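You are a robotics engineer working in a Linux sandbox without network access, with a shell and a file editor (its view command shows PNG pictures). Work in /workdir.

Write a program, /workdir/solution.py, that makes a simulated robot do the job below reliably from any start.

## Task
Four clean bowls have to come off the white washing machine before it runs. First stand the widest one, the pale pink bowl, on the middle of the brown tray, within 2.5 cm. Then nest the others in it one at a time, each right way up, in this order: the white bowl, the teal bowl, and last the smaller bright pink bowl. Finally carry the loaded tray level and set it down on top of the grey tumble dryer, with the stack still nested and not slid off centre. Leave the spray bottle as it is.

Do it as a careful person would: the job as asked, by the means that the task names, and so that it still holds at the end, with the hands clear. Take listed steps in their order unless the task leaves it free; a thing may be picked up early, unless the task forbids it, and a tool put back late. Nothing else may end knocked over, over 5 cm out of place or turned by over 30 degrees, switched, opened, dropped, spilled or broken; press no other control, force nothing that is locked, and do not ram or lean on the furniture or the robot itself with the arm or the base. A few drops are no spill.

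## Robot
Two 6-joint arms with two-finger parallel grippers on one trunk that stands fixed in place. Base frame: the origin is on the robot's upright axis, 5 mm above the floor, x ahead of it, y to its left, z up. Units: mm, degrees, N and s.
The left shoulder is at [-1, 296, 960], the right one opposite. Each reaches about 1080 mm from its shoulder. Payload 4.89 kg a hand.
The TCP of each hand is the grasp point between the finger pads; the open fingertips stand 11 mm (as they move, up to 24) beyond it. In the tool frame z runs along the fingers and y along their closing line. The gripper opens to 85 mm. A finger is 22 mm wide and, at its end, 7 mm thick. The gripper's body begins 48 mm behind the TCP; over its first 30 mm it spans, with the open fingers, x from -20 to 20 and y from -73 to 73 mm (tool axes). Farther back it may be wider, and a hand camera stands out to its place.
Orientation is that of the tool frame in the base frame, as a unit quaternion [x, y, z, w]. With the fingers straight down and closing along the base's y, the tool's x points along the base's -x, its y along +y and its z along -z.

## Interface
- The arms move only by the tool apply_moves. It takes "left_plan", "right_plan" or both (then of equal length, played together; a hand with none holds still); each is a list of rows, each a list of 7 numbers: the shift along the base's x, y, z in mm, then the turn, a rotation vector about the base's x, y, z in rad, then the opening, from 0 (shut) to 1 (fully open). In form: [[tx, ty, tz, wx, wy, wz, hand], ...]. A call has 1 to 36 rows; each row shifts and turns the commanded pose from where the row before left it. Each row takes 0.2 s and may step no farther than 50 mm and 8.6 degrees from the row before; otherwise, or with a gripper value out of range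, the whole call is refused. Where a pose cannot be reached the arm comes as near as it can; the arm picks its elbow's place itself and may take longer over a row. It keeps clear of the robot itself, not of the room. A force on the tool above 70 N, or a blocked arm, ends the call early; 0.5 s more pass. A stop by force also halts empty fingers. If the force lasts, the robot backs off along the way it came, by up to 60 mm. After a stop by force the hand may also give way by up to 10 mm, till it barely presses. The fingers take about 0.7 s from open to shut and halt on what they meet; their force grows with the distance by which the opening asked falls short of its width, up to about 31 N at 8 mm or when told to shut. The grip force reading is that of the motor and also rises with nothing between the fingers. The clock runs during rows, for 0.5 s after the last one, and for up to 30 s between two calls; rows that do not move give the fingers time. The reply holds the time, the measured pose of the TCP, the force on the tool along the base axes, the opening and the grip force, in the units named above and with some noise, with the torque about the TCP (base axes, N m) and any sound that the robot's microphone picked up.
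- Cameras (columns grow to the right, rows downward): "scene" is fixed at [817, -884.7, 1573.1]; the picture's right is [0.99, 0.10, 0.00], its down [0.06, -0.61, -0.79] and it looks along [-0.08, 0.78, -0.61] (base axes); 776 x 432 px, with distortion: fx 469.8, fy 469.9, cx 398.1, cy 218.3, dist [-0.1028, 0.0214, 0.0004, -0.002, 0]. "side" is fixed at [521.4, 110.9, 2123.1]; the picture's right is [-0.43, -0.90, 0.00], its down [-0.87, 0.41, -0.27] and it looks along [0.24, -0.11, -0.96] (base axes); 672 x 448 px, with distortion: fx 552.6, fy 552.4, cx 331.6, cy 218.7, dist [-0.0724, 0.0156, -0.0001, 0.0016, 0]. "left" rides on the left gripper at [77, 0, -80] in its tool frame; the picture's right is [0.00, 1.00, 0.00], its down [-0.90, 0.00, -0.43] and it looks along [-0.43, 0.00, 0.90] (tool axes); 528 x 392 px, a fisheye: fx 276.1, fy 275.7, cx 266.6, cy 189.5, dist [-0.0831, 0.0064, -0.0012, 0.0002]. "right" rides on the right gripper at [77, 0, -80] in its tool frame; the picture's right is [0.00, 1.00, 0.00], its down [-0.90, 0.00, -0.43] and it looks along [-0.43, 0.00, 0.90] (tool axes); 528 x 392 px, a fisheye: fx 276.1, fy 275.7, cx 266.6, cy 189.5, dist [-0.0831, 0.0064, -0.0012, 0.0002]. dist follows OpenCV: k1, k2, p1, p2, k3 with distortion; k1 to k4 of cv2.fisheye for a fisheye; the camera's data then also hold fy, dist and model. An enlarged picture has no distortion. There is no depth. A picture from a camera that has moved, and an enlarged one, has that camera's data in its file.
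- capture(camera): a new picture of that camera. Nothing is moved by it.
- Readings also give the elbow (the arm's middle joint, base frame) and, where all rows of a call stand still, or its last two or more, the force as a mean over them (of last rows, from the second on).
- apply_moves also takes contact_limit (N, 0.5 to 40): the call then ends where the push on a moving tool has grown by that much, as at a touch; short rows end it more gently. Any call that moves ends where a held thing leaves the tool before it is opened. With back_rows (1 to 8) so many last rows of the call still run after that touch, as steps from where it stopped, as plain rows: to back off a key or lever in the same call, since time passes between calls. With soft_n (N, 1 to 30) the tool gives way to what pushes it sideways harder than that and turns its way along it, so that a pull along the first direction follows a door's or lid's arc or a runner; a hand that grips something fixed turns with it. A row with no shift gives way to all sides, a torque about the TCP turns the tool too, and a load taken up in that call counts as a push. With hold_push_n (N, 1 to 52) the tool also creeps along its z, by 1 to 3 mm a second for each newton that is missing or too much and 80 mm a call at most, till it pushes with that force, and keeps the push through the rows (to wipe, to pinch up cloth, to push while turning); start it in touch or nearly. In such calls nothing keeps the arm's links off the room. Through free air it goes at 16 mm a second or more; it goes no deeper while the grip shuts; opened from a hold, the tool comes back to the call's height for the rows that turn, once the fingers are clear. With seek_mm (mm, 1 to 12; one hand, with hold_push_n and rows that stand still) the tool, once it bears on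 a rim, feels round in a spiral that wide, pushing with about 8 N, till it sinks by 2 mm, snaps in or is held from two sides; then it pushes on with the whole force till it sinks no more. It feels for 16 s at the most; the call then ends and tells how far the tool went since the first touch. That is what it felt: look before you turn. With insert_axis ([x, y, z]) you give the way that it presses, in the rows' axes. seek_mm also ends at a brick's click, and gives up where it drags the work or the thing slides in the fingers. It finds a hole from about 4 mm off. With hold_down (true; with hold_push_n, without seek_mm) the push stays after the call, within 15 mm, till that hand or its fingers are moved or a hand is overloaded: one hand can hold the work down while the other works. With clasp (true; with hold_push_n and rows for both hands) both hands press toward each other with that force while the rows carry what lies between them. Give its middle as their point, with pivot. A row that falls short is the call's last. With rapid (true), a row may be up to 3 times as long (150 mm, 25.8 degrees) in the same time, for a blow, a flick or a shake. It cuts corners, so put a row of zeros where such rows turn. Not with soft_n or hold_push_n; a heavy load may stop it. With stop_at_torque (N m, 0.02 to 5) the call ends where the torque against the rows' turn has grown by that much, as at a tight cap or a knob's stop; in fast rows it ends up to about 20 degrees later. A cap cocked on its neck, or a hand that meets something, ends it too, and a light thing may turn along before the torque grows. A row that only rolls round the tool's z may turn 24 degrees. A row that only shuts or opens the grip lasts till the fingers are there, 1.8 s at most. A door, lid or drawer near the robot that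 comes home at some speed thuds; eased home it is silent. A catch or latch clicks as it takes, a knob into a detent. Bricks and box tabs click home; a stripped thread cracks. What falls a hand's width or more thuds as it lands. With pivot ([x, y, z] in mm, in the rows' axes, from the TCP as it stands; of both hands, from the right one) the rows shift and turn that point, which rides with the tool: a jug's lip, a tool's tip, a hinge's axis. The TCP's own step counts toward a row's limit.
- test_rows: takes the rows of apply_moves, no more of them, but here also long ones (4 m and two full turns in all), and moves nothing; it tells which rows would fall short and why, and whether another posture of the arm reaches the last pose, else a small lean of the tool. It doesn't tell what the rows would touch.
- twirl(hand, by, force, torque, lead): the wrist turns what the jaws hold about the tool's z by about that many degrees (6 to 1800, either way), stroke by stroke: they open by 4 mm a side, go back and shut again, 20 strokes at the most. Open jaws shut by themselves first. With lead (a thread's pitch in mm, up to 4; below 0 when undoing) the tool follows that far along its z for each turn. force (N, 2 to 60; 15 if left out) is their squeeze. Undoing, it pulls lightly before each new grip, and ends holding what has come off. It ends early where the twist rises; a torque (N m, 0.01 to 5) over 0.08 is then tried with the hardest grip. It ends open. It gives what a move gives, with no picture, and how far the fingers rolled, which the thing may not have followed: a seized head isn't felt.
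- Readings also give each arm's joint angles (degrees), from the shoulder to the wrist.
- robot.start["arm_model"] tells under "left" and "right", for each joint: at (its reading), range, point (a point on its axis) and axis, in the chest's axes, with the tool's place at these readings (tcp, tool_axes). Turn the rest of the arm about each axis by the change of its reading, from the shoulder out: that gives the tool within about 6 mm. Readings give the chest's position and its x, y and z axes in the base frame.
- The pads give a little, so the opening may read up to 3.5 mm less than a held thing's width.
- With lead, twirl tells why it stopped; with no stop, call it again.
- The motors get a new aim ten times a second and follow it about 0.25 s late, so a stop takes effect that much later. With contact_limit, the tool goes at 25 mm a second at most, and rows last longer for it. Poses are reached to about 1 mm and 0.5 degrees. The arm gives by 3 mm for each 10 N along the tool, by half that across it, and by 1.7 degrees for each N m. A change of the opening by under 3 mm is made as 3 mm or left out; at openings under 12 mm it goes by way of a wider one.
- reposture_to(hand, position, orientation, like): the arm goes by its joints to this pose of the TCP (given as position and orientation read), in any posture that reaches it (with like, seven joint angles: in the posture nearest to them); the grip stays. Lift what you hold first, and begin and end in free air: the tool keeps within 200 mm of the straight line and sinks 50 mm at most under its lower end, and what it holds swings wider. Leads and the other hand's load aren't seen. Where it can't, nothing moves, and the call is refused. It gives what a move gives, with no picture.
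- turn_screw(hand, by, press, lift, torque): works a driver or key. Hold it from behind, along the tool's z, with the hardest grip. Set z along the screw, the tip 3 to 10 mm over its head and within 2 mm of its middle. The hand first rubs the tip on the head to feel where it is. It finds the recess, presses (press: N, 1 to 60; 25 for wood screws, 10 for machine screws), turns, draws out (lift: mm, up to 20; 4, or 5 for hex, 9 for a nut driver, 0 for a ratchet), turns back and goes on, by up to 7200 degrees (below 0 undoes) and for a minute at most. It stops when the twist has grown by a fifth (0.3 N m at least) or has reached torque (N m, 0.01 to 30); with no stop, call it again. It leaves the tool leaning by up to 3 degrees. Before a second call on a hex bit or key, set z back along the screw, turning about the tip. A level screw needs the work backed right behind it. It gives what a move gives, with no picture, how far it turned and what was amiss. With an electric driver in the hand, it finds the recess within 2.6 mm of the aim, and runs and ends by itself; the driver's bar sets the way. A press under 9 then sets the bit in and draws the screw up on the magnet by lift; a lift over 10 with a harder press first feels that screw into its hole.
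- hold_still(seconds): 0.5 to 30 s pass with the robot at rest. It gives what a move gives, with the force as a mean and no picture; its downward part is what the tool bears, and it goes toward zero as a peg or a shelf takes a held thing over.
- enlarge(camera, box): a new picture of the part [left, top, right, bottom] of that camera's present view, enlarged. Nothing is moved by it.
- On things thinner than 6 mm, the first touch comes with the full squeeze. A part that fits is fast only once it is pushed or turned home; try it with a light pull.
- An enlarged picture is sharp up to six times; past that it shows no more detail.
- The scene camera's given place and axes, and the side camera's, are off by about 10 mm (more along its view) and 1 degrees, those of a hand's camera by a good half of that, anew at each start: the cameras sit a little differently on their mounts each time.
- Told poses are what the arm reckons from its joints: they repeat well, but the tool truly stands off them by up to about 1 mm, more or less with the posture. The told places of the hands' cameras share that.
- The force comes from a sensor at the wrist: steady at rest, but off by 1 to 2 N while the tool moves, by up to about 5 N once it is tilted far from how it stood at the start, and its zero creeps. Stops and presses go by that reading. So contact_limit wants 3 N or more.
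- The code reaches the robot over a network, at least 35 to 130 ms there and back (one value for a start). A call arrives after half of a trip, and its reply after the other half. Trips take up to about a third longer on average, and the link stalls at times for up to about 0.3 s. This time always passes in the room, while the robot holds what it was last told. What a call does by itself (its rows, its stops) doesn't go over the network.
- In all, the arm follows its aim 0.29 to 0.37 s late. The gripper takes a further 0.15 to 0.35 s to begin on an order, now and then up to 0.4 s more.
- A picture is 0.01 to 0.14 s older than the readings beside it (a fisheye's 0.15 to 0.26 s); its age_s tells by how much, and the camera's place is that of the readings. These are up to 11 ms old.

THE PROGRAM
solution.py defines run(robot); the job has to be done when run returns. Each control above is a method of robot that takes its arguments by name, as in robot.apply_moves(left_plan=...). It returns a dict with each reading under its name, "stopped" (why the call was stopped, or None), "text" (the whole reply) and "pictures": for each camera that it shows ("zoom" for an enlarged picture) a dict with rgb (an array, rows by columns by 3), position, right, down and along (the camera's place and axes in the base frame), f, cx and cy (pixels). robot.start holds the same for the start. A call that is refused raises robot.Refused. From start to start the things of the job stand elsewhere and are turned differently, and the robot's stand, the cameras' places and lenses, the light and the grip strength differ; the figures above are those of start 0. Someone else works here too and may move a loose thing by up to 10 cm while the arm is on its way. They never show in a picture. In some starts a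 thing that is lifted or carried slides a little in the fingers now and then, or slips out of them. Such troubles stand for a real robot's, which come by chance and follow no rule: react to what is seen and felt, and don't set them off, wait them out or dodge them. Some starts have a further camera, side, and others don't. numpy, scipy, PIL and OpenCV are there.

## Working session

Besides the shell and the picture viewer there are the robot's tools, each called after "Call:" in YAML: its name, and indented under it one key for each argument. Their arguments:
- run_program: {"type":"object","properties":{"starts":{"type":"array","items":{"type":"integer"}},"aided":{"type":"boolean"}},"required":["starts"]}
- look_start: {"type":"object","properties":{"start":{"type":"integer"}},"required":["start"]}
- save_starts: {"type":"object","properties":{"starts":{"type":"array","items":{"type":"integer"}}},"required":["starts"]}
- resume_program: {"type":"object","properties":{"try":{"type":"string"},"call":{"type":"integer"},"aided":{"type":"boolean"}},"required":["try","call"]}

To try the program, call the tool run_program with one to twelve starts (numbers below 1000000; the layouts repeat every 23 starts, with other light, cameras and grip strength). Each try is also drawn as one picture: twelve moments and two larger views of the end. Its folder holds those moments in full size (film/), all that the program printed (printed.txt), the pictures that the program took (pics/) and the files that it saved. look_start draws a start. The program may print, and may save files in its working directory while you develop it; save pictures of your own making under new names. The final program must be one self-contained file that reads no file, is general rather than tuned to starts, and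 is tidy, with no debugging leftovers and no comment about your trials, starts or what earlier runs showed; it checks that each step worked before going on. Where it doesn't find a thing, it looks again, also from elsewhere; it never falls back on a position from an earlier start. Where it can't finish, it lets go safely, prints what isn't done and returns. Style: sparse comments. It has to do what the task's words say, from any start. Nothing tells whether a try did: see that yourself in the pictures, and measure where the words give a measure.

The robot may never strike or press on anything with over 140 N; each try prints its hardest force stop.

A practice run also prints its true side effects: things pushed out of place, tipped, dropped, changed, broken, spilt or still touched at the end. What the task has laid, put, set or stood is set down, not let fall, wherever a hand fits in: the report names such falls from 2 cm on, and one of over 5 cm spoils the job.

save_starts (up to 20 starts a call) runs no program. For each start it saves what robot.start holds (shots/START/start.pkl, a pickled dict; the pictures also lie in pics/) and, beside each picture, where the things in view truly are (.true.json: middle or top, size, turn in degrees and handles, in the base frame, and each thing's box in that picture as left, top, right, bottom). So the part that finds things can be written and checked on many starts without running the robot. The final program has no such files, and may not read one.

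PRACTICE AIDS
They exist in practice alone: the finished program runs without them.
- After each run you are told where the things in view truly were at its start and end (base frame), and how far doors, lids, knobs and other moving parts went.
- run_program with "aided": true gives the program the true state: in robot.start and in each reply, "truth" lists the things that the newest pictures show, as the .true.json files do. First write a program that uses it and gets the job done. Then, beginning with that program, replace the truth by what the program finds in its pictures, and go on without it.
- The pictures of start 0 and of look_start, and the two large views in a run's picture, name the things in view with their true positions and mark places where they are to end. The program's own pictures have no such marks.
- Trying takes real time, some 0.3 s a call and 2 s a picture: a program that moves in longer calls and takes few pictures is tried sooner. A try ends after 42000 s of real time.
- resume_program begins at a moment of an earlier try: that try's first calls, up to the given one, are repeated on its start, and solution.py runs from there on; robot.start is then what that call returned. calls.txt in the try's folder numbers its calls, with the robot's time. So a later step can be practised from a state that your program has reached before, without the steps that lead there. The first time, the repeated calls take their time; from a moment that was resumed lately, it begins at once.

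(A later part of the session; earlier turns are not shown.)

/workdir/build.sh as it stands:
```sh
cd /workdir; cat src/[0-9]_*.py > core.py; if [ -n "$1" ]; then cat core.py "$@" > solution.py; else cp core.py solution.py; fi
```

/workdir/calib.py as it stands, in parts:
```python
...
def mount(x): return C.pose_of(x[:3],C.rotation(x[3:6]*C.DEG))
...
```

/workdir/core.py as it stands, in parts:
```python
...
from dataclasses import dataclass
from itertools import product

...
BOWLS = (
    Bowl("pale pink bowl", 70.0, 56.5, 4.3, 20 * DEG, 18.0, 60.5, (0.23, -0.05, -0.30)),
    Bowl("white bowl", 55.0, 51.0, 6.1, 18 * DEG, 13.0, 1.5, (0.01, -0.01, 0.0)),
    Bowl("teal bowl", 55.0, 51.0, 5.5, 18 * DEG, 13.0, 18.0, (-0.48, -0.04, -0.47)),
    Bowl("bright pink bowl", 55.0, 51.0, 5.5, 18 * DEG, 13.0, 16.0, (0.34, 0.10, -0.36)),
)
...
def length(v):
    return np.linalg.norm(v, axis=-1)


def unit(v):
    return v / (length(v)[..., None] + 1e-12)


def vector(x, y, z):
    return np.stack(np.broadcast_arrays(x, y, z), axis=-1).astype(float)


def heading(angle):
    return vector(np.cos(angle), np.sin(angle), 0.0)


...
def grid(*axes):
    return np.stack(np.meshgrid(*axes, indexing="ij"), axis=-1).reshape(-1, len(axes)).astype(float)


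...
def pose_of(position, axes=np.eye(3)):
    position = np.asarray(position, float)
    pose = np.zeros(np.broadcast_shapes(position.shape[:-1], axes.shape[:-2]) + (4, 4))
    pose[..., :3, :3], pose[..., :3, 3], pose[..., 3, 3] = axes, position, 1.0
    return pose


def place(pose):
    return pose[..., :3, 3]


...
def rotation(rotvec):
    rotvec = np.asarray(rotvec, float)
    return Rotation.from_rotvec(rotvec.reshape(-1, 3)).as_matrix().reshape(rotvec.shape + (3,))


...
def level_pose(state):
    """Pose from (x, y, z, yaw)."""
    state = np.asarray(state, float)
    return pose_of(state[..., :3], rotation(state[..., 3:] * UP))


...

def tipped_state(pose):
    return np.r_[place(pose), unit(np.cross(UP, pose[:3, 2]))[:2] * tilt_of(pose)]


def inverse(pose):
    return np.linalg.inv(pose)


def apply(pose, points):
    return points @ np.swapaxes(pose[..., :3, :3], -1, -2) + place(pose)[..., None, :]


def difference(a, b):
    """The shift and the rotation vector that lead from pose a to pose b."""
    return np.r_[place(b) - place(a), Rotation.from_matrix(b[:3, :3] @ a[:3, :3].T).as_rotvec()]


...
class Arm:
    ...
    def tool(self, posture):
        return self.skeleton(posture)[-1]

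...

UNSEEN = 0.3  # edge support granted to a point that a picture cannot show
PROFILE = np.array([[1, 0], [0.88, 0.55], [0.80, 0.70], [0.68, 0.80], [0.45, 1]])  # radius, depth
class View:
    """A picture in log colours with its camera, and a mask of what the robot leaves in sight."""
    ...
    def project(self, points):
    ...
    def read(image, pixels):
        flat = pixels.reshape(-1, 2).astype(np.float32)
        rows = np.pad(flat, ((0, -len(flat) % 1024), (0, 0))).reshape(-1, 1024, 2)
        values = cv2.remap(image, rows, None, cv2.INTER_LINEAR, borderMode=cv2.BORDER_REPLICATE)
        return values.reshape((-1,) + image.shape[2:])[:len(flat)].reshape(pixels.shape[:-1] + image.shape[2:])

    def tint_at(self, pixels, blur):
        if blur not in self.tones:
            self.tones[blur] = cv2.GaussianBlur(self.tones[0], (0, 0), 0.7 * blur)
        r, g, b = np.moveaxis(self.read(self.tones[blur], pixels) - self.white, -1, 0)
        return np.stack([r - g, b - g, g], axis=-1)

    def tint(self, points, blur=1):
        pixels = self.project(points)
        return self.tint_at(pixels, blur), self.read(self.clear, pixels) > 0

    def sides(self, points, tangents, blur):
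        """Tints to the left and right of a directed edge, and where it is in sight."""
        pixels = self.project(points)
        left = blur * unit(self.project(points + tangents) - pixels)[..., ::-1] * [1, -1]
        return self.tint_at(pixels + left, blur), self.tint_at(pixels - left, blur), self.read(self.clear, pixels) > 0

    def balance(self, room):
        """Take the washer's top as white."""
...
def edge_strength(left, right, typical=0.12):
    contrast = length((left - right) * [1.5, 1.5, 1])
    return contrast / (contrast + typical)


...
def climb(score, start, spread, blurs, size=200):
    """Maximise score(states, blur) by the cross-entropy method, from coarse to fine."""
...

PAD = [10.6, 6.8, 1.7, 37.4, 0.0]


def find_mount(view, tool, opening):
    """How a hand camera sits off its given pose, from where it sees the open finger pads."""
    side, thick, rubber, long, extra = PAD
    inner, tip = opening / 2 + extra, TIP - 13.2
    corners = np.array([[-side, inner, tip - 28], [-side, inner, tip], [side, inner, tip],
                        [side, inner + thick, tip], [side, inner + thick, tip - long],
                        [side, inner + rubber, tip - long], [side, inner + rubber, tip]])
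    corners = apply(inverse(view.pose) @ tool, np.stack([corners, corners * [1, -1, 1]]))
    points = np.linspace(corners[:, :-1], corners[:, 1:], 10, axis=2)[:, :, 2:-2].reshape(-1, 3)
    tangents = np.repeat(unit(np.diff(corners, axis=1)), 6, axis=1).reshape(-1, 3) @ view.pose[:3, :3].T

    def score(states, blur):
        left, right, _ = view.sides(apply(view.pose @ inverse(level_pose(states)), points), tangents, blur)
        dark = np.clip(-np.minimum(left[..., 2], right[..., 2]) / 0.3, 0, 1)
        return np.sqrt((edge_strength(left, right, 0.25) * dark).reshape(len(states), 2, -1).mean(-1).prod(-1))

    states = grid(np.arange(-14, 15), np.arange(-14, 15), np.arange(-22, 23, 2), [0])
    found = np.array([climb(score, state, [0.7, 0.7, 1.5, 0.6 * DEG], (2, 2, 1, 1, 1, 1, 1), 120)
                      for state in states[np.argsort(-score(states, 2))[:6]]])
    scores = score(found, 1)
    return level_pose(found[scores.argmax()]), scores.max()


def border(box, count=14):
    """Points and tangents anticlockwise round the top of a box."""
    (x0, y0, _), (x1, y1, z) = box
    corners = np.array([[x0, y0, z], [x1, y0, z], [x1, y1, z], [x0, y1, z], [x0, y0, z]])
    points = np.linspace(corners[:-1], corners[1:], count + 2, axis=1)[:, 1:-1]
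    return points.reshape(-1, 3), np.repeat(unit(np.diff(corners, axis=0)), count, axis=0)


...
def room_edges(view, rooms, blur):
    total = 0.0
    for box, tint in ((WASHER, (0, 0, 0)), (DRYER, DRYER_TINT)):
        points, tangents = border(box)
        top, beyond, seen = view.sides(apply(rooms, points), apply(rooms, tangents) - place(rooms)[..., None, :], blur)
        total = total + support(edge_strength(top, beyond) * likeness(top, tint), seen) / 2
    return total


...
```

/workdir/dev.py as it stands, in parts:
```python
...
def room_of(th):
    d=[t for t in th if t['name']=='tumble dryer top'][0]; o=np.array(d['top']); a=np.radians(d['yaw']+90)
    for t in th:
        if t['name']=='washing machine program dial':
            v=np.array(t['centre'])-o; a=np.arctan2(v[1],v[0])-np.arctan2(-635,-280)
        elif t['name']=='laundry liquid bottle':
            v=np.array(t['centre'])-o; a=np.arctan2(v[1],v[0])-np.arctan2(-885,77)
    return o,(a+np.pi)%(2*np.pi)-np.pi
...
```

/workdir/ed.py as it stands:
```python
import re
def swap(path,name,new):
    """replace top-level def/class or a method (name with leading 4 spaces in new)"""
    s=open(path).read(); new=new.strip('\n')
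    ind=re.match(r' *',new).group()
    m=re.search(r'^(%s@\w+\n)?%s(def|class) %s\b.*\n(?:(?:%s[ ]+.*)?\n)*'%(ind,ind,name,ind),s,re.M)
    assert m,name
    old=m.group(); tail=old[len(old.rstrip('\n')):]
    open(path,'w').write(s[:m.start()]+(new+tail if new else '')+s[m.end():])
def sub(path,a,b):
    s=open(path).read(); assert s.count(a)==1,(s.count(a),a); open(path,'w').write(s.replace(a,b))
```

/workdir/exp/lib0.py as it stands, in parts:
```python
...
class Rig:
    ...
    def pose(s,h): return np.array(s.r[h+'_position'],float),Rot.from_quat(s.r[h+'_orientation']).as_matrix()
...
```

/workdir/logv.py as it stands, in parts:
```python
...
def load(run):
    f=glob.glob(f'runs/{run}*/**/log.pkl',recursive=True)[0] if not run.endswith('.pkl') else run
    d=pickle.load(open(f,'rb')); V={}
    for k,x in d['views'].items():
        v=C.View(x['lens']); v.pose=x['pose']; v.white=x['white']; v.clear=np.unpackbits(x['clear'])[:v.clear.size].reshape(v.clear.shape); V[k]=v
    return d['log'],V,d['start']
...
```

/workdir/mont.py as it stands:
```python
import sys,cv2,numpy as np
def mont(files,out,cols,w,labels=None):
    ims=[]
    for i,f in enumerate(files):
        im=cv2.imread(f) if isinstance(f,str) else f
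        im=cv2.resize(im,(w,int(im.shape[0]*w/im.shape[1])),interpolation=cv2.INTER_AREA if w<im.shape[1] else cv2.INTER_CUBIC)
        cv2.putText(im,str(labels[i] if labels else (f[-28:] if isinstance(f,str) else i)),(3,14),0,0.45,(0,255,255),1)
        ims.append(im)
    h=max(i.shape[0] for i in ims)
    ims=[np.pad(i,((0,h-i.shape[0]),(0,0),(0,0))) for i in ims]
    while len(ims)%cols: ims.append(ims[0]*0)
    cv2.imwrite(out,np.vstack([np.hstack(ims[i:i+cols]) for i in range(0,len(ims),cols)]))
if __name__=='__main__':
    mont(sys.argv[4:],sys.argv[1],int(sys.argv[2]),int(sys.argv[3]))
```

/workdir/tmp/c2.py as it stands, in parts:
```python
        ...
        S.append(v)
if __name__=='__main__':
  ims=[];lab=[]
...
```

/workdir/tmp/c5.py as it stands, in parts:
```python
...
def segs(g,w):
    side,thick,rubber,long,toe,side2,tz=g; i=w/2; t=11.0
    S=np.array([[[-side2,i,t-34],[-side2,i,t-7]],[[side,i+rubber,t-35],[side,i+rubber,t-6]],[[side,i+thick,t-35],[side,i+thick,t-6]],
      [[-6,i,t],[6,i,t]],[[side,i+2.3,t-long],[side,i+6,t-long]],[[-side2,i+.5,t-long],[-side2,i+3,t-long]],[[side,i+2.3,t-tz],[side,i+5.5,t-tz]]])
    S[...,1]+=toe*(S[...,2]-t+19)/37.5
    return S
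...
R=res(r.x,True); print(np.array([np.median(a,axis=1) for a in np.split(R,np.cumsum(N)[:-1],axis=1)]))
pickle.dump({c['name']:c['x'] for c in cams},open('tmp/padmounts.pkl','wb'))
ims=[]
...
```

View /workdir/tmp/v.png

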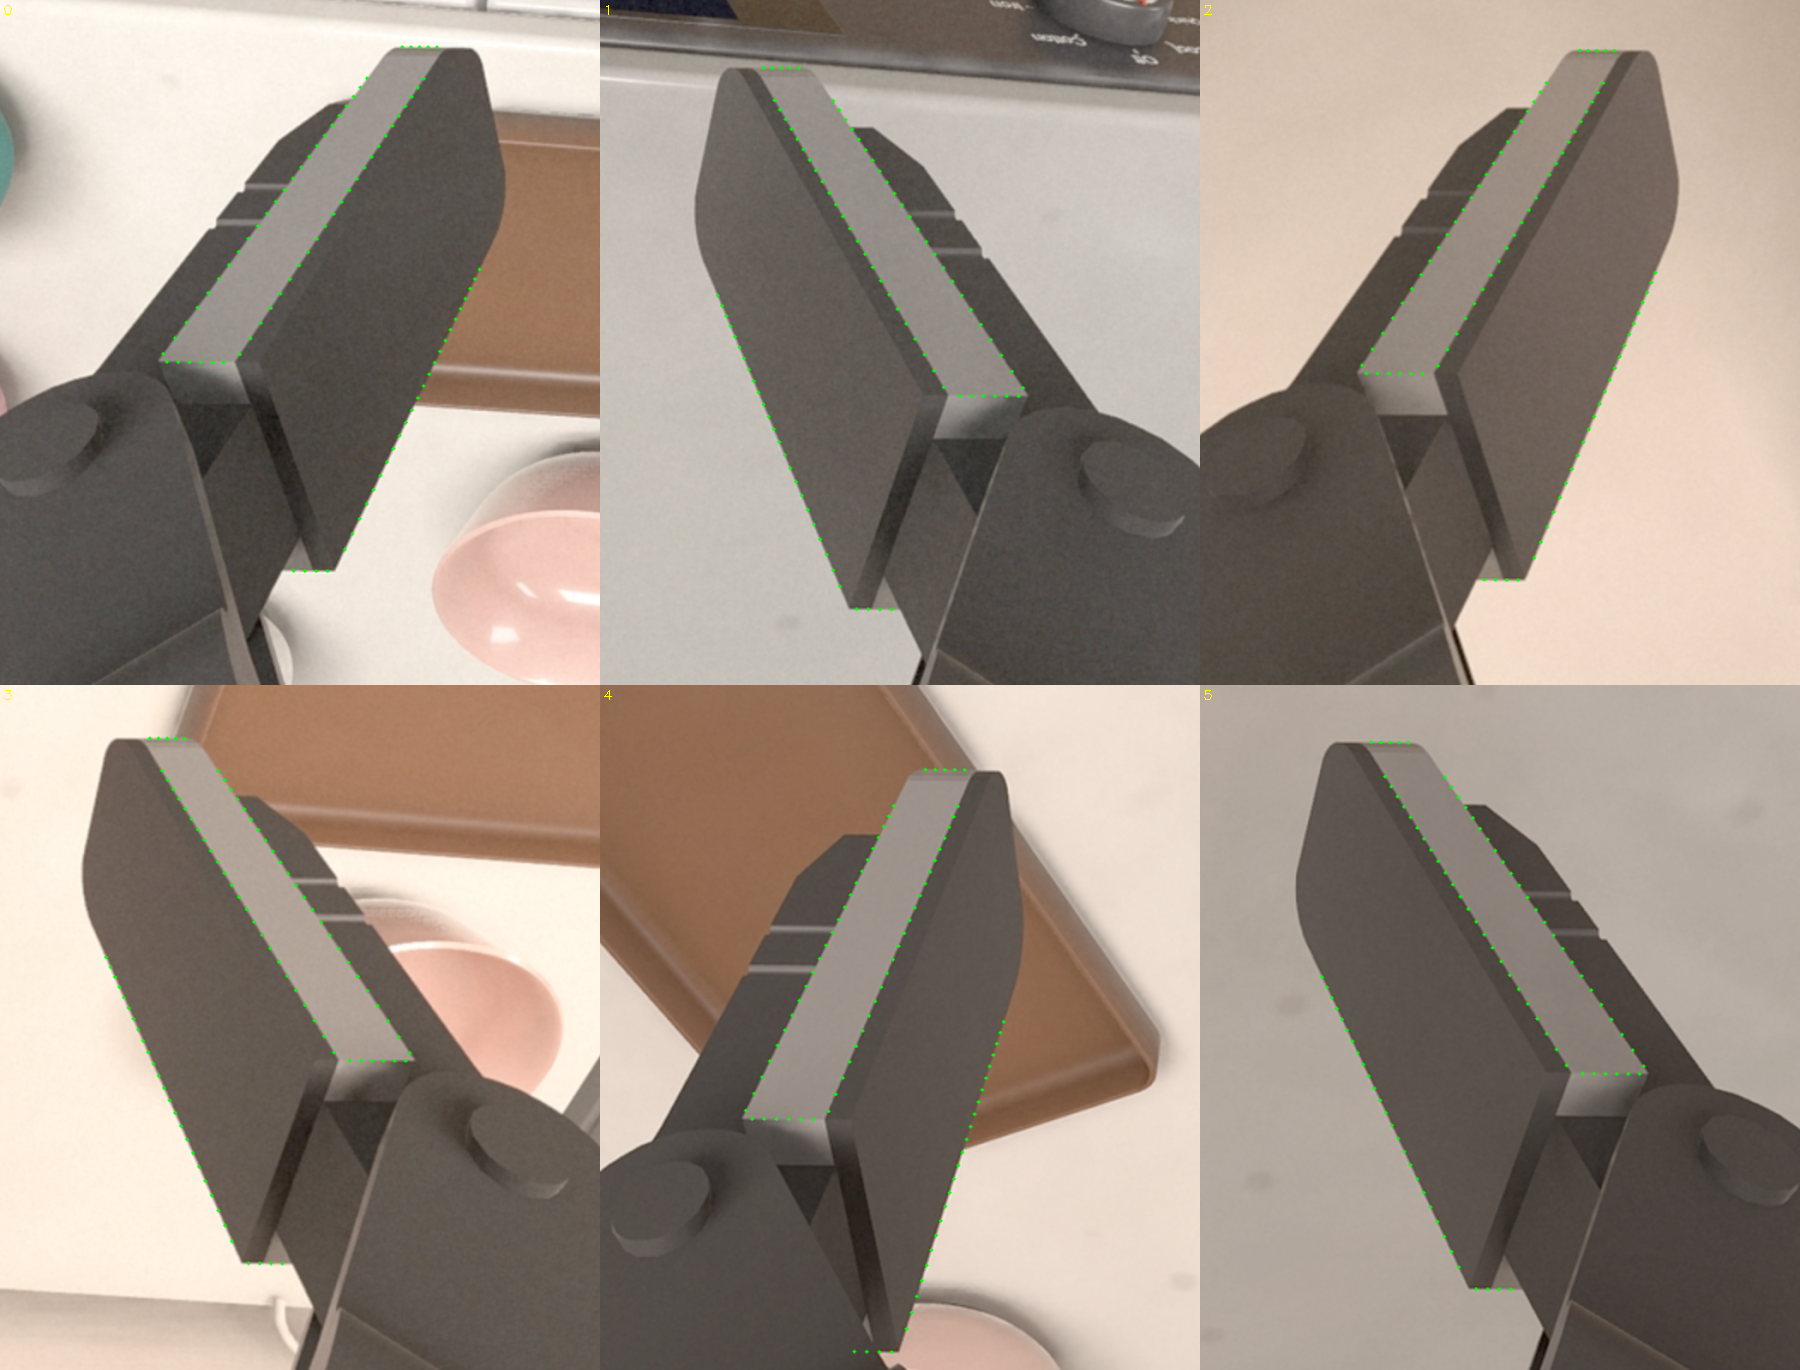

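```bash
cd /workdir && sed -i 's/side,thick,rubber,long,toe,side2,tz=g; i=w\/2; t=11.0/side,thick,rubber,long,toe,side2,tz=g; i=w\/2; t=11.0; side2=side/' tmp/c5.py && python tmp/c5.py && cat > tmp/c6.py <<'EOF'
# with pad mounts: fit each bowl in each single view; report error in tool frame & base frame
import pickle,sys,numpy as np,cv2
sys.path.insert(0,'.')
import core as C, calib
np.set_printoptions(precision=1,suppress=True,linewidth=170)
PM=pickle.load(open('tmp/padmounts.pkl','rb'))
S=[]
for n in '02':
    d=pickle.load(open(f'runs/011_start{n}/cal.pkl','rb'))
    for s in d['shots']:
        v=C.View(s['pic']); v.pose=v.pose@calib.mount(PM[n+s['hand']]); v.clear=np.unpackbits(s['clear'])[:v.clear.size].reshape(v.clear.shape); v.tag=s['tag']; v.truth=d['truth']; v.run=n; v.hand=s['hand']; v.tool=s['tool']
        S.append(v)
if __name__=='__main__':
  a=np.linspace(0,2*np.pi,120,endpoint=False); out=C.heading(a); tan=C.heading(a+np.pi/2)
  E=[]
  for v in S:
    for i,b in enumerate(C.BOWLS):
        if v.tag=='zoom '+b.name:
            c=np.array([*v.truth[i]['centre'][:2],v.truth['room']['top'][2]+b.height])
            def score(st,blur):
                t=0
                for r,z in ((0,-0.9),(-1.9,0.9)):
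                    l,r_,seen=v.sides(st[:,None]+(b.radius+r)*out+z*C.UP,tan,blur); t=t+(C.edge_strength(l,r_,0.1)*seen).mean(-1)
                return t
            f=np.array([C.climb(score,c,[2,2,2],(2,2,1,1,1,1,1,1,1)) for _ in range(4)]); e=f[score(f,1).argmax()]-c
            print(v.run,v.hand,b.name,e,'tool',e@v.tool[:3,:3],'dist',C.length(c-v.pose[:3,3]).round()); E.append(np.r_[e,e@v.tool[:3,:3]])
  print(np.mean(E,0),np.std(E,0))
EOF
python tmp/c6.py
```

```text
[    10.81      6.84      1.75     38.23      0.15 -13678.63      2.67] 0.1614128985790343
[    10.87      6.73      1.67     37.6      -0.   -13689.07      2.94] 0.11118016900168076
[10.92  6.65  1.6  37.46 -0.   11.79  3.1 ] 0.0660836782901692
[10.94  6.63  1.58 37.42  0.    9.74  3.17] 0.09152565176758345
[  10.94    6.63    1.58   37.42    0.01 -248.47    3.17] 0.09161995298022815
[  10.94    6.63    1.58   37.42    0.   -502.07    3.17] 0.0920890569236146
0left [ 2.8   1.92  2.72 -0.25 -0.19 -0.38]
0right [-1.79 -0.64  0.86  0.08 -0.34 -0.22]
2left [ -9.34  -3.68 -22.     0.07   0.24  -0.66]
2right [-4.7  -0.44  8.04  0.41  0.3  -0.27]
5left [-4.02 -1.31  1.18  0.14 -0.4  -0.19]
5right [-4.17  0.85 14.07 -0.05 -0.25  0.03]
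19left [-0.77 -0.81  3.8   0.05  0.16 -0.06]
19right [ 2.33  1.31 -6.36  0.19  0.3  -0.12]
[[-0.07 -0.11 -0.12 -0.08  0.05 -0.07  0.12  0.18 -0.01 -0.06  0.15  0.08  0.12  0.15 -0.06 -0.04]
 [ 0.04  0.09  0.02 -0.03  0.12  0.14 -0.09 -0.14  0.07  0.09 -0.13 -0.13 -0.06 -0.1   0.01  0.02]
 [ 0.03  0.03  0.08  0.07 -0.19 -0.09  0.04  0.04 -0.12 -0.03  0.03  0.16  0.04  0.01  0.05  0.04]
 [-0.13 -0.13 -0.08 -0.09  0.1   0.1   0.13  0.02  0.05 -0.04  0.12  0.05  0.08  0.08 -0.1  -0.23]
 [ 0.1   0.14 -0.02  0.13  0.23 -0.15 -0.01  0.06 -0.06  0.06 -0.08  0.1  -0.01 -0.06 -0.05  0.08]
 [ 0.04  0.13  0.22  0.16 -0.01 -0.15 -0.1  -0.14 -0.05  0.05 -0.36 -0.15 -0.09 -0.02  0.04  0.23]
 [ 0.08 -2.34 -0.17 -0.15 -0.15  0.11  0.05  1.58  0.06 -0.06  0.34 -0.    0.07  0.14 -0.03 -0.12]]
0 left pale pink bowl [-0.2  0.4 -1.5] tool [1.3 0.4 0.8] dist 291.0
0 left white bowl [-0.7  0.7 -0.1] tool [ 0.7  0.3 -0.7] dist 366.0
0 left teal bowl [ 0.2  0.8 -0.1] tool [ 0.5  0.2 -0.5] dist 246.0
0 left bright pink bowl [-0.9  0.8 -0.2] tool [ 0.9 -0.1 -0.8] dist 291.0
0 right pale pink bowl [-0.4  0.6  0. ] tool [-0.2  0.7  0.2] dist 292.0
0 right white bowl [0.1 0.4 0.6] tool [-0.7  0.2 -0.1] dist 247.0
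0 right teal bowl [-0.2  0.2  0.4] tool [-0.3  0.3 -0.2] dist 292.0
0 right bright pink bowl [-0.2  0.6  0.5] tool [-0.7  0.5 -0. ] dist 247.0
2 left pale pink bowl [ 0.3 -0.3  0.3] tool [-0.5 -0.3  0.1] dist 306.0
2 left white bowl [ 0.7 -0.4  1.3] tool [-1.5  0.4 -0.3] dist 306.0
2 left teal bowl [ 0.4 -0.3  1.5] tool [-1.4  0.4 -0.7] dist 261.0
2 left bright pink bowl [-0.2  0.1  1.6] tool [-1.1 -0.  -1.2] dist 306.0
2 right pale pink bowl [-0.7 -0.  -0.6] tool [0.7 0.6 0.1] dist 615.0
2 right white bowl [ 0.1  0.3 -0.2] tool [-0.1  0.   0.4] dist 285.0
2 right teal bowl [ 0.4 -0.2 -0.5] tool [ 0.3 -0.4  0.4] dist 285.0
2 right bright pink bowl [ 0.1 -0.1 -0.4] tool [ 0.3 -0.2  0.2] dist 241.0
[-0.1  0.2  0.2 -0.1  0.2 -0.1] [0.4 0.4 0.8 0.8 0.3 0.5]
```

```bash
cd /workdir && python - <<'EOF'
from ed import *
f='src/3_vision.py'
sub(f,'''PAD = [10.6, 6.8, 1.7, 37.4, 0.0]


''','')
sub(f,'''UNSEEN = 0.3''','''# Straight edges of a wide open finger pad in the tool frame, with y counted from its face.
PAD_EDGES = np.array([
    [[-10.94, 0, -24], [-10.94, 0, -10]], [[-10.94, 0, -10], [-10.94, 0, 4]], [[-6, 0, 11], [6, 0, 11]],
    [[10.94, 1.58, -25], [10.94, 1.58, 5]], [[10.94, 6.63, -25], [10.94, 6.63, 5]],
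    [[10.94, 2, -26.42], [10.94, 6.2, -26.42]], [[-10.94, 0.3, -26.42], [-10.94, 2.5, -26.42]]])
UNSEEN = 0.3''')
swap(f,'find_mount','''
def pad_score(views, tool, opening, states, blur):
    """How well pictures of the two pads fit a tool that appears displaced by the states."""
    poses = tool @ free_pose(states)
    points = np.linspace(PAD_EDGES[:, 0], PAD_EDGES[:, 1], 12 if blur < 2 else 5, axis=1) + [0, opening / 2, 0]
    tangents = np.broadcast_to(unit(np.diff(PAD_EDGES, axis=1)), points.shape)
    score = 1.0
    for view, mirror in zip(views, ([1, -1, 1], [1, 1, 1])):
        left, right, _ = view.sides(poses, points.reshape(-1, 3) * mirror, tangents.reshape(-1, 3) * mirror, blur)
        dark = np.clip(-np.minimum(left[..., 2], right[..., 2]) / 0.3, 0, 1)
        score = score * np.sqrt((edge_strength(left, right, 0.3) * dark).mean(axis=-1))
    return score


def fit_pads(views, tool, opening, guesses, spread, blurs):
    score = partial(pad_score, views, tool, opening)
    scores = np.concatenate([score(part, 2) for part in np.array_split(guesses, len(guesses) // 4000 + 1)])
    found = np.array([climb(score, guess, spread, blurs) for guess in guesses[np.argsort(-scores)[:5]]])
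    scores = score(found, 1)
    return found[scores.argmax()], scores.max()
''')
swap(f,'sides','''
    def sides(self, poses, points, tangents, blur):
        """Tints to the left and right of a thing's directed edge, and where it is in sight."""
        pixels = self.project(apply(poses, points))
        left = blur * unit(self.project(apply(poses, points + tangents)) - pixels)[..., ::-1] * [1, -1]
        return self.tint_at(pixels + left, blur), self.tint_at(pixels - left, blur), self.read(self.clear, pixels) > 0
''')
sub(f,'view.sides(apply(rooms, points), apply(rooms, tangents) - place(rooms)[..., None, :], blur)','view.sides(rooms, points, tangents, blur)')
g='src/1_geometry.py'
sub(g,'from itertools','from functools import partial\nfrom itertools')
sub(g,'def tipped_state','''def free_pose(state):
    """Pose from a shift and a rotation vector."""
    return pose_of(state[..., :3], rotation(state[..., 3:]))


def tipped_state''')
EOF
sh build.sh; cat > tmp/c7.py <<'EOF'
import pickle,sys,numpy as np,cv2,time
sys.path.insert(0,'.')
import core as C, calib
np.set_printoptions(precision=2,suppress=True,linewidth=170)
PM=pickle.load(open('tmp/padmounts.pkl','rb'))
for r in ('0','2','5','19'):
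    D=pickle.load(open(f'runs/012_start{r}/pad.pkl','rb'))
    for k in (0,4):
      for rep in range(2):
        t=time.time(); v=C.View(D[k]['pic']); tool=D[k]['tool']; w=D[k]['width']
        G=C.grid(np.arange(-15,16),np.arange(-15,16),np.arange(-30,31,2))@(C.inverse(tool)@v.pose)[:3,:3].T
        s0,q0=C.fit_pads([v,v],tool,w,np.pad(G,((0,0),(0,3))),[1,1,1,0,0,0],[2,2,1,1,1,1])
        t1=time.time()
        Z=[C.View(D[k+j]['pic']) for j in (2,3)]
        s,q=C.fit_pads(Z,tool,w,np.array([s0]*3),[.8]*3+[.4*C.DEG]*3,[8,8,4,4,4,2,2,2]+[1]*14)
        def err(s):
            M=C.inverse(v.pose)@tool@C.inverse(C.free_pose(s))@C.inverse(tool)@v.pose; e=C.difference(calib.mount(PM[r+D[k]['hand']]),M); e[3:]/=C.DEG; return e
        print(r,D[k]['hand'],(s0-s)[:3],'%.2f'%q0,err(s),'%.2f  %.1f %.1f'%(q,t1-t,time.time()-t1))
EOF
python tmp/c7.py
```

```text
0 left [ 0.18 -0.39  0.09] 0.64 [-0.37 -0.02  0.01 -0.01  0.15 -0.09] 0.66  0.6 0.3
0 left [ 0.18 -0.38  0.08] 0.64 [-0.4  -0.02  0.01 -0.01  0.16 -0.09] 0.66  0.6 0.3
0 right [ 0.3  -0.25 -0.04] 0.67 [ 0.19 -0.16  0.08 -0.1  -0.07  0.06] 0.67  0.6 0.3
0 right [ 0.3  -0.24 -0.05] 0.67 [ 0.19 -0.16  0.07 -0.1  -0.07  0.06] 0.67  0.5 0.3
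2 left [ 0.13 -0.42 -0.15] 0.63 [-0.06  0.05 -0.02  0.02  0.03  0.01] 0.62  0.6 0.3
2 left [ 0.13 -0.42 -0.15] 0.63 [-0.07  0.05 -0.02  0.02  0.03  0.01] 0.62  0.6 0.3
2 right [ 0.38 -0.31 -0.01] 0.65 [ 0.08 -0.09  0.05 -0.08 -0.02  0.03] 0.64  0.5 0.3
2 right [ 0.39 -0.3  -0.01] 0.65 [ 0.1  -0.09  0.04 -0.08 -0.04  0.04] 0.64  0.6 0.3
5 left [ 0.22 -0.29 -0.  ] 0.67 [-0.28  0.04 -0.04  0.04  0.11 -0.06] 0.67  0.5 0.3
5 left [ 0.02 -0.26  0.06] 0.67 [-0.04 -1.32  0.63 -0.79  0.02 -0.01] 0.64  0.5 0.3
5 right [ 0.26 -0.13 -0.08] 0.66 [ 0.07 -0.01  0.   -0.01 -0.02  0.03] 0.65  0.6 0.3
5 right [ 0.25 -0.14 -0.08] 0.66 [-0.02 -0.03  0.03 -0.02  0.02  0.  ] 0.65  0.5 0.3
19 left [ 0.39 -0.3  -0.09] 0.68 [-0.04 -0.08  0.04 -0.07 -0.   -0.04] 0.66  0.6 0.3
19 left [ 0.38 -0.29 -0.08] 0.68 [-0.04 -0.08  0.04 -0.07 -0.   -0.04] 0.66  0.5 0.3
19 right [ 0.37 -0.29 -0.01] 0.65 [ 0.05 -0.01  0.02 -0.02 -0.02  0.  ] 0.62  0.6 0.3
19 right [ 0.39 -0.31 -0.02] 0.65 [-0.07  0.04 -0.02  0.02  0.03 -0.03] 0.62  0.6 0.3
```

```bash
cd /workdir && cat > tmp/c8.py <<'EOF'
import sys,numpy as np,cv2
sys.path[:0]=['.','tmp']
import core as C, logv
from c6 import S
from mont import mont
# space carving of cross-sections: fraction of views where the point is brown / bowl-coloured
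ims=[];lab=[]
ins=np.arange(-12,4,0.1); zs=np.arange(28,-4,-0.1); G=C.grid(zs,ins)
pts,tan=C.border(np.array([[*-C.TRAY_HALF,0],[*C.TRAY_HALF,0]]),4); out=np.cross(tan,C.UP)
acc=[]
for v in S:
    t=v.truth['tray']; T=C.level_pose([*t['centre'][:2],v.truth['room']['top'][2],t['yaw']*C.DEG])
    for p,o in zip(pts,out):
        P=C.apply(T,p+G[:,1:]*o+G[:,:1]*C.UP)
        if C.length(P[0]-v.pose[:3,3])/v.lens['f']>1.2: continue
        ti,seen=v.tint(P,0)
        if seen.all(): acc.append((ti[:,2]<-0.55)&(ti[:,0]>0.13))
a=np.mean(acc,0).reshape(len(zs),len(ins)); print(len(acc))
for z in range(-1,25,2):
    row=a[np.argmin(abs(zs-z))]; print(z,[round(ins[row>=th*a.max()].max(),1) if (row>=th*a.max()).any() else None for th in (0.97,0.93,0.88)])
ims.append(cv2.applyColorMap((255*np.clip((a/a.max()-0.6)/0.4,0,1)).astype(np.uint8),cv2.COLORMAP_JET)); lab.append('tray')
for i in (0,2,3):
    b=C.BOWLS[i]; rs=np.arange(15,75,0.2); zs=np.arange(60,-3,-0.2); G=C.grid(zs,rs); acc=[]
    for v in S:
        if v.tag=='zoom '+b.name:
            c=np.array([*v.truth[i]['centre'][:2],v.truth['room']['top'][2]]); v.balance(C.level_pose([*v.truth['room']['top'],(v.truth['room']['yaw']+90)*C.DEG]))
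            ti,seen=v.tint(c+G[:,1,None,None]*C.heading(np.arange(0,360,10)*C.DEG)+G[:,0,None,None]*C.UP,1)
            acc.append(((ti[...,0]/b.tint[0]>0.45)).mean(-1))
    a=np.mean(acc,0).reshape(len(zs),len(rs))
    print(b.name,[(z,round(rs[a[np.argmin(abs(zs-z))]>0.95].max(initial=0),1)) for z in range(0,58,3)])
    ims.append(cv2.applyColorMap((255*np.clip((a-0.7)/0.3,0,1)).astype(np.uint8),cv2.COLORMAP_JET)); lab.append(b.name)
mont(ims,'tmp/v.png',4,320,lab)
EOF
python tmp/c8.py | sed 's/np.float64//g'
```

```text
228
-1 [None, (-11.1), (-10.1)]
1 [(-11.7), (-8.7), (-7.4)]
3 [(-9.0), (-7.3), (-6.2)]
5 [(-9.1), (-8.3), (-7.8)]
7 [(-5.0), (-3.6), (-2.5)]
9 [(-3.5), (-2.2), (-1.2)]
11 [(-2.7), (-1.6), (-0.4)]
13 [(-2.1), (-0.9), (0.2)]
15 [(-1.3), (-0.4), (0.6)]
17 [(-1.2), (-0.1), (0.5)]
19 [(-1.2), (-0.5), (-0.1)]
21 [(-2.9), (-2.4), (-1.9)]
23 [(-8.4), (-5.8), (-5.1)]
pale pink bowl [(0, (22.4)), (3, (27.4)), (6, (32.2)), (9, (37.0)), (12, (41.4)), (15, (46.2)), (18, (51.0)), (21, (48.4)), (24, (56.8)), (27, (58.0)), (30, (59.2)), (33, (60.0)), (36, (61.0)), (39, (61.6)), (42, (62.6)), (45, (64.8)), (48, (65.6)), (51, (65.2)), (54, (55.6)), (57, (39.2))]
teal bowl [(0, (21.8)), (3, (26.0)), (6, (30.6)), (9, (33.8)), (12, (38.0)), (15, (41.0)), (18, (44.2)), (21, (46.4)), (24, (47.8)), (27, (48.8)), (30, (49.8)), (33, (50.6)), (36, (51.4)), (39, (52.0)), (42, (52.8)), (45, (53.6)), (48, (54.4)), (51, (53.6)), (54, (45.2)), (57, (36.2))]
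bright pink bowl [(0, (22.6)), (3, (27.2)), (6, (31.4)), (9, (35.2)), (12, (38.6)), (15, (41.8)), (18, (44.6)), (21, (46.6)), (24, (48.2)), (27, (49.2)), (30, (50.2)), (33, (50.8)), (36, (51.6)), (39, (52.4)), (42, (53.0)), (45, (53.8)), (48, (54.4)), (51, (53.0)), (54, (43.8)), (57, (34.4))]
```

View /workdir/tmp/v.png

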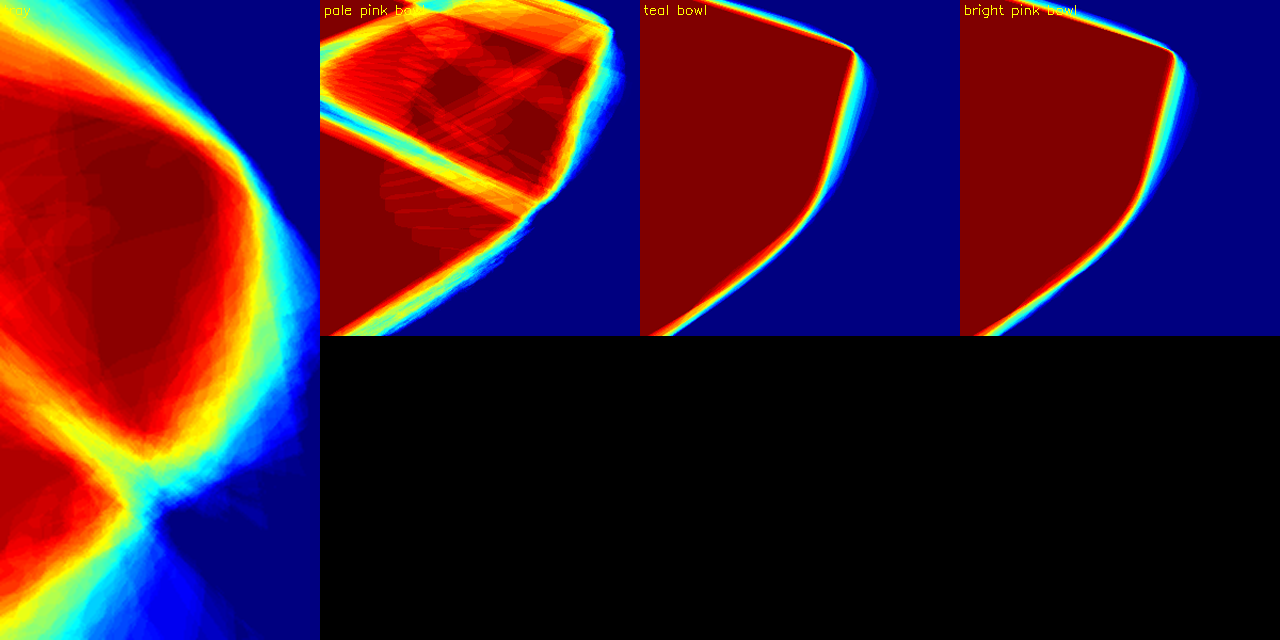

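```bash
cd /workdir && cat > tmp/c9.py <<'EOF'
import sys,numpy as np,cv2
sys.path[:0]=['.','tmp']
import core as C, logv, dev
from c6 import S
from mont import mont
pts,tan=C.border(np.array([[*-C.TRAY_HALF,0],[*C.TRAY_HALF,0]]),5); out=np.cross(tan,C.UP)
M=[]
for v in S:
    t=v.truth['tray']; T=C.level_pose([*t['centre'][:2],v.truth['room']['top'][2],t['yaw']*C.DEG]); eye=C.apply(C.inverse(T),v.pose[None,:3,3])[0]
    lin=v.lens['rgb'][...,1].astype(np.float32)
    for p,o in zip(pts,out):
        if C.length(p-eye)/v.lens['f']>1.5: continue
        s=eye-p-[0,0,13]; th=np.arctan2(s@o,s[2]); n=np.cos(th)*o-np.sin(th)*C.UP
        d=np.arange(-8,16,0.1); P=C.apply(T,p+[0,0,13]+d[:,None]*n); px=v.project(P)
        if (v.read(v.clear,px)>0).all():
            g=v.read(lin,px); dg=g[16:]-g[:-16]
            if g[-1]>2*g[0]: M.append((th/C.DEG,d[8:-8][dg.argmax()]))
M=np.array(M)
for a in range(-80,80,10):
    k=(M[:,0]>a)&(M[:,0]<a+10); 
    if k.any():
        th=np.median(M[k,0])*C.DEG; print(a,k.sum(),np.percentile(M[k,1],[25,50,75]),'model %.1f'%max(i*np.cos(th)-(z-13)*np.sin(th) for i,z in ((0,19.5),(-1,11),(-4,5.5))))
# machine edges
for n in '02':
    st,th=dev.load(int(n)); o,a=dev.room_of(th); R=C.level_pose([*o,a])
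    xs=np.arange(330,-380,-1.0); ys=np.arange(340,-980,-1.0); P=C.apply(R,C.grid(xs,ys,[0])); acc=0; cnt=0
    for v in S:
        if v.run==n:
            px=v.project(P); ok=(v.read(v.clear,px)>0)&(C.length(P-v.pose[:3,3])<750); im=v.read(v.tones[0],px)[:,1].reshape(len(xs),len(ys)); ok=cv2.erode(ok.reshape(im.shape).astype(np.uint8),np.ones((7,7)))
            g=np.hypot(*np.gradient(im)); acc=acc+ok*g/(g+0.03); cnt=cnt+ok
    A=acc/np.maximum(cnt,2)
    cv2.imwrite(f'tmp/top{n}.png',np.clip(A*400,0,255))
    from scipy.signal import find_peaks
    def pk(v,c): i=find_peaks(v,prominence=0.04)[0]; return [(int(c[k]),round(float(v[k]),2)) for k in i]
    print('washer x',pk(np.median(A[:,(ys<-400)&(ys>-880)],1),xs)); print('dryer x',pk(np.median(A[:,(ys<200)&(ys>-260)],1),xs)); print('y',pk(np.median(A[abs(xs)<230],0),ys))
EOF
python tmp/c9.py
```

```text
-80 38 [7.5 8.1 9.2] model 6.1
-70 21 [7.3 7.8 8.4] model 6.0
-60 38 [5.6 6.3 7.3] model 5.2
-50 24 [5.1 5.7 6.3] model 4.6
-40 44 [3.6 4.3 5.5] model 3.6
-30 16 [2.7 3.1 3.8] model 2.6
-20 38 [1.6 2.2 3.8] model 1.3
-10 16 [0.2 0.6 1.3] model 0.4
0 8 [-0.1 -0.1  0.6] model -0.7
10 10 [0.9 1.2 1.3] model -0.6
20 29 [1.6 2.1 2.5] model -0.2
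30 30 [3.8 4.2 4.6] model 1.1
40 19 [6.1 6.9 7. ] model 3.0
50 16 [6.1 7.2 8.4] model 3.8
60 22 [8.3 8.5 9.6] model 4.9
70 8 [10.8 11.8 13. ] model 5.8
washer x [(278, 0.44), (110, 0.22), (-21, 0.3), (-79, 0.55), (-236, 0.48), (-271, 0.54), (-287, 0.49), (-313, 0.43), (-347, 0.46), (-362, 0.47)]
dryer x [(278, 0.17), (86, 0.16), (-153, 0.18), (-238, 0.16), (-287, 0.59), (-299, 0.43), (-309, 0.41), (-336, 0.38), (-353, 0.43), (-371, 0.33)]
y [(-304, 0.53), (-342, 0.57), (-548, 0.35), (-821, 0.28), (-936, 0.42)]
washer x [(281, 0.4), (131, 0.27), (-27, 0.29), (-189, 0.3), (-268, 0.57), (-287, 0.52), (-294, 0.45), (-319, 0.41), (-336, 0.44)]
dryer x [(278, 0.19), (-72, 0.1), (-128, 0.17), (-234, 0.17), (-287, 0.65), (-296, 0.52), (-313, 0.42), (-324, 0.37), (-341, 0.51), (-358, 0.36)]
y [(-305, 0.55), (-343, 0.74), (-565, 0.29), (-816, 0.31), (-939, 0.47)][ WARN:0@5.660] global loadsave.cpp:1063 imwrite_ Unsupported depth image for selected encoder is fallbacked to CV_8U.
```

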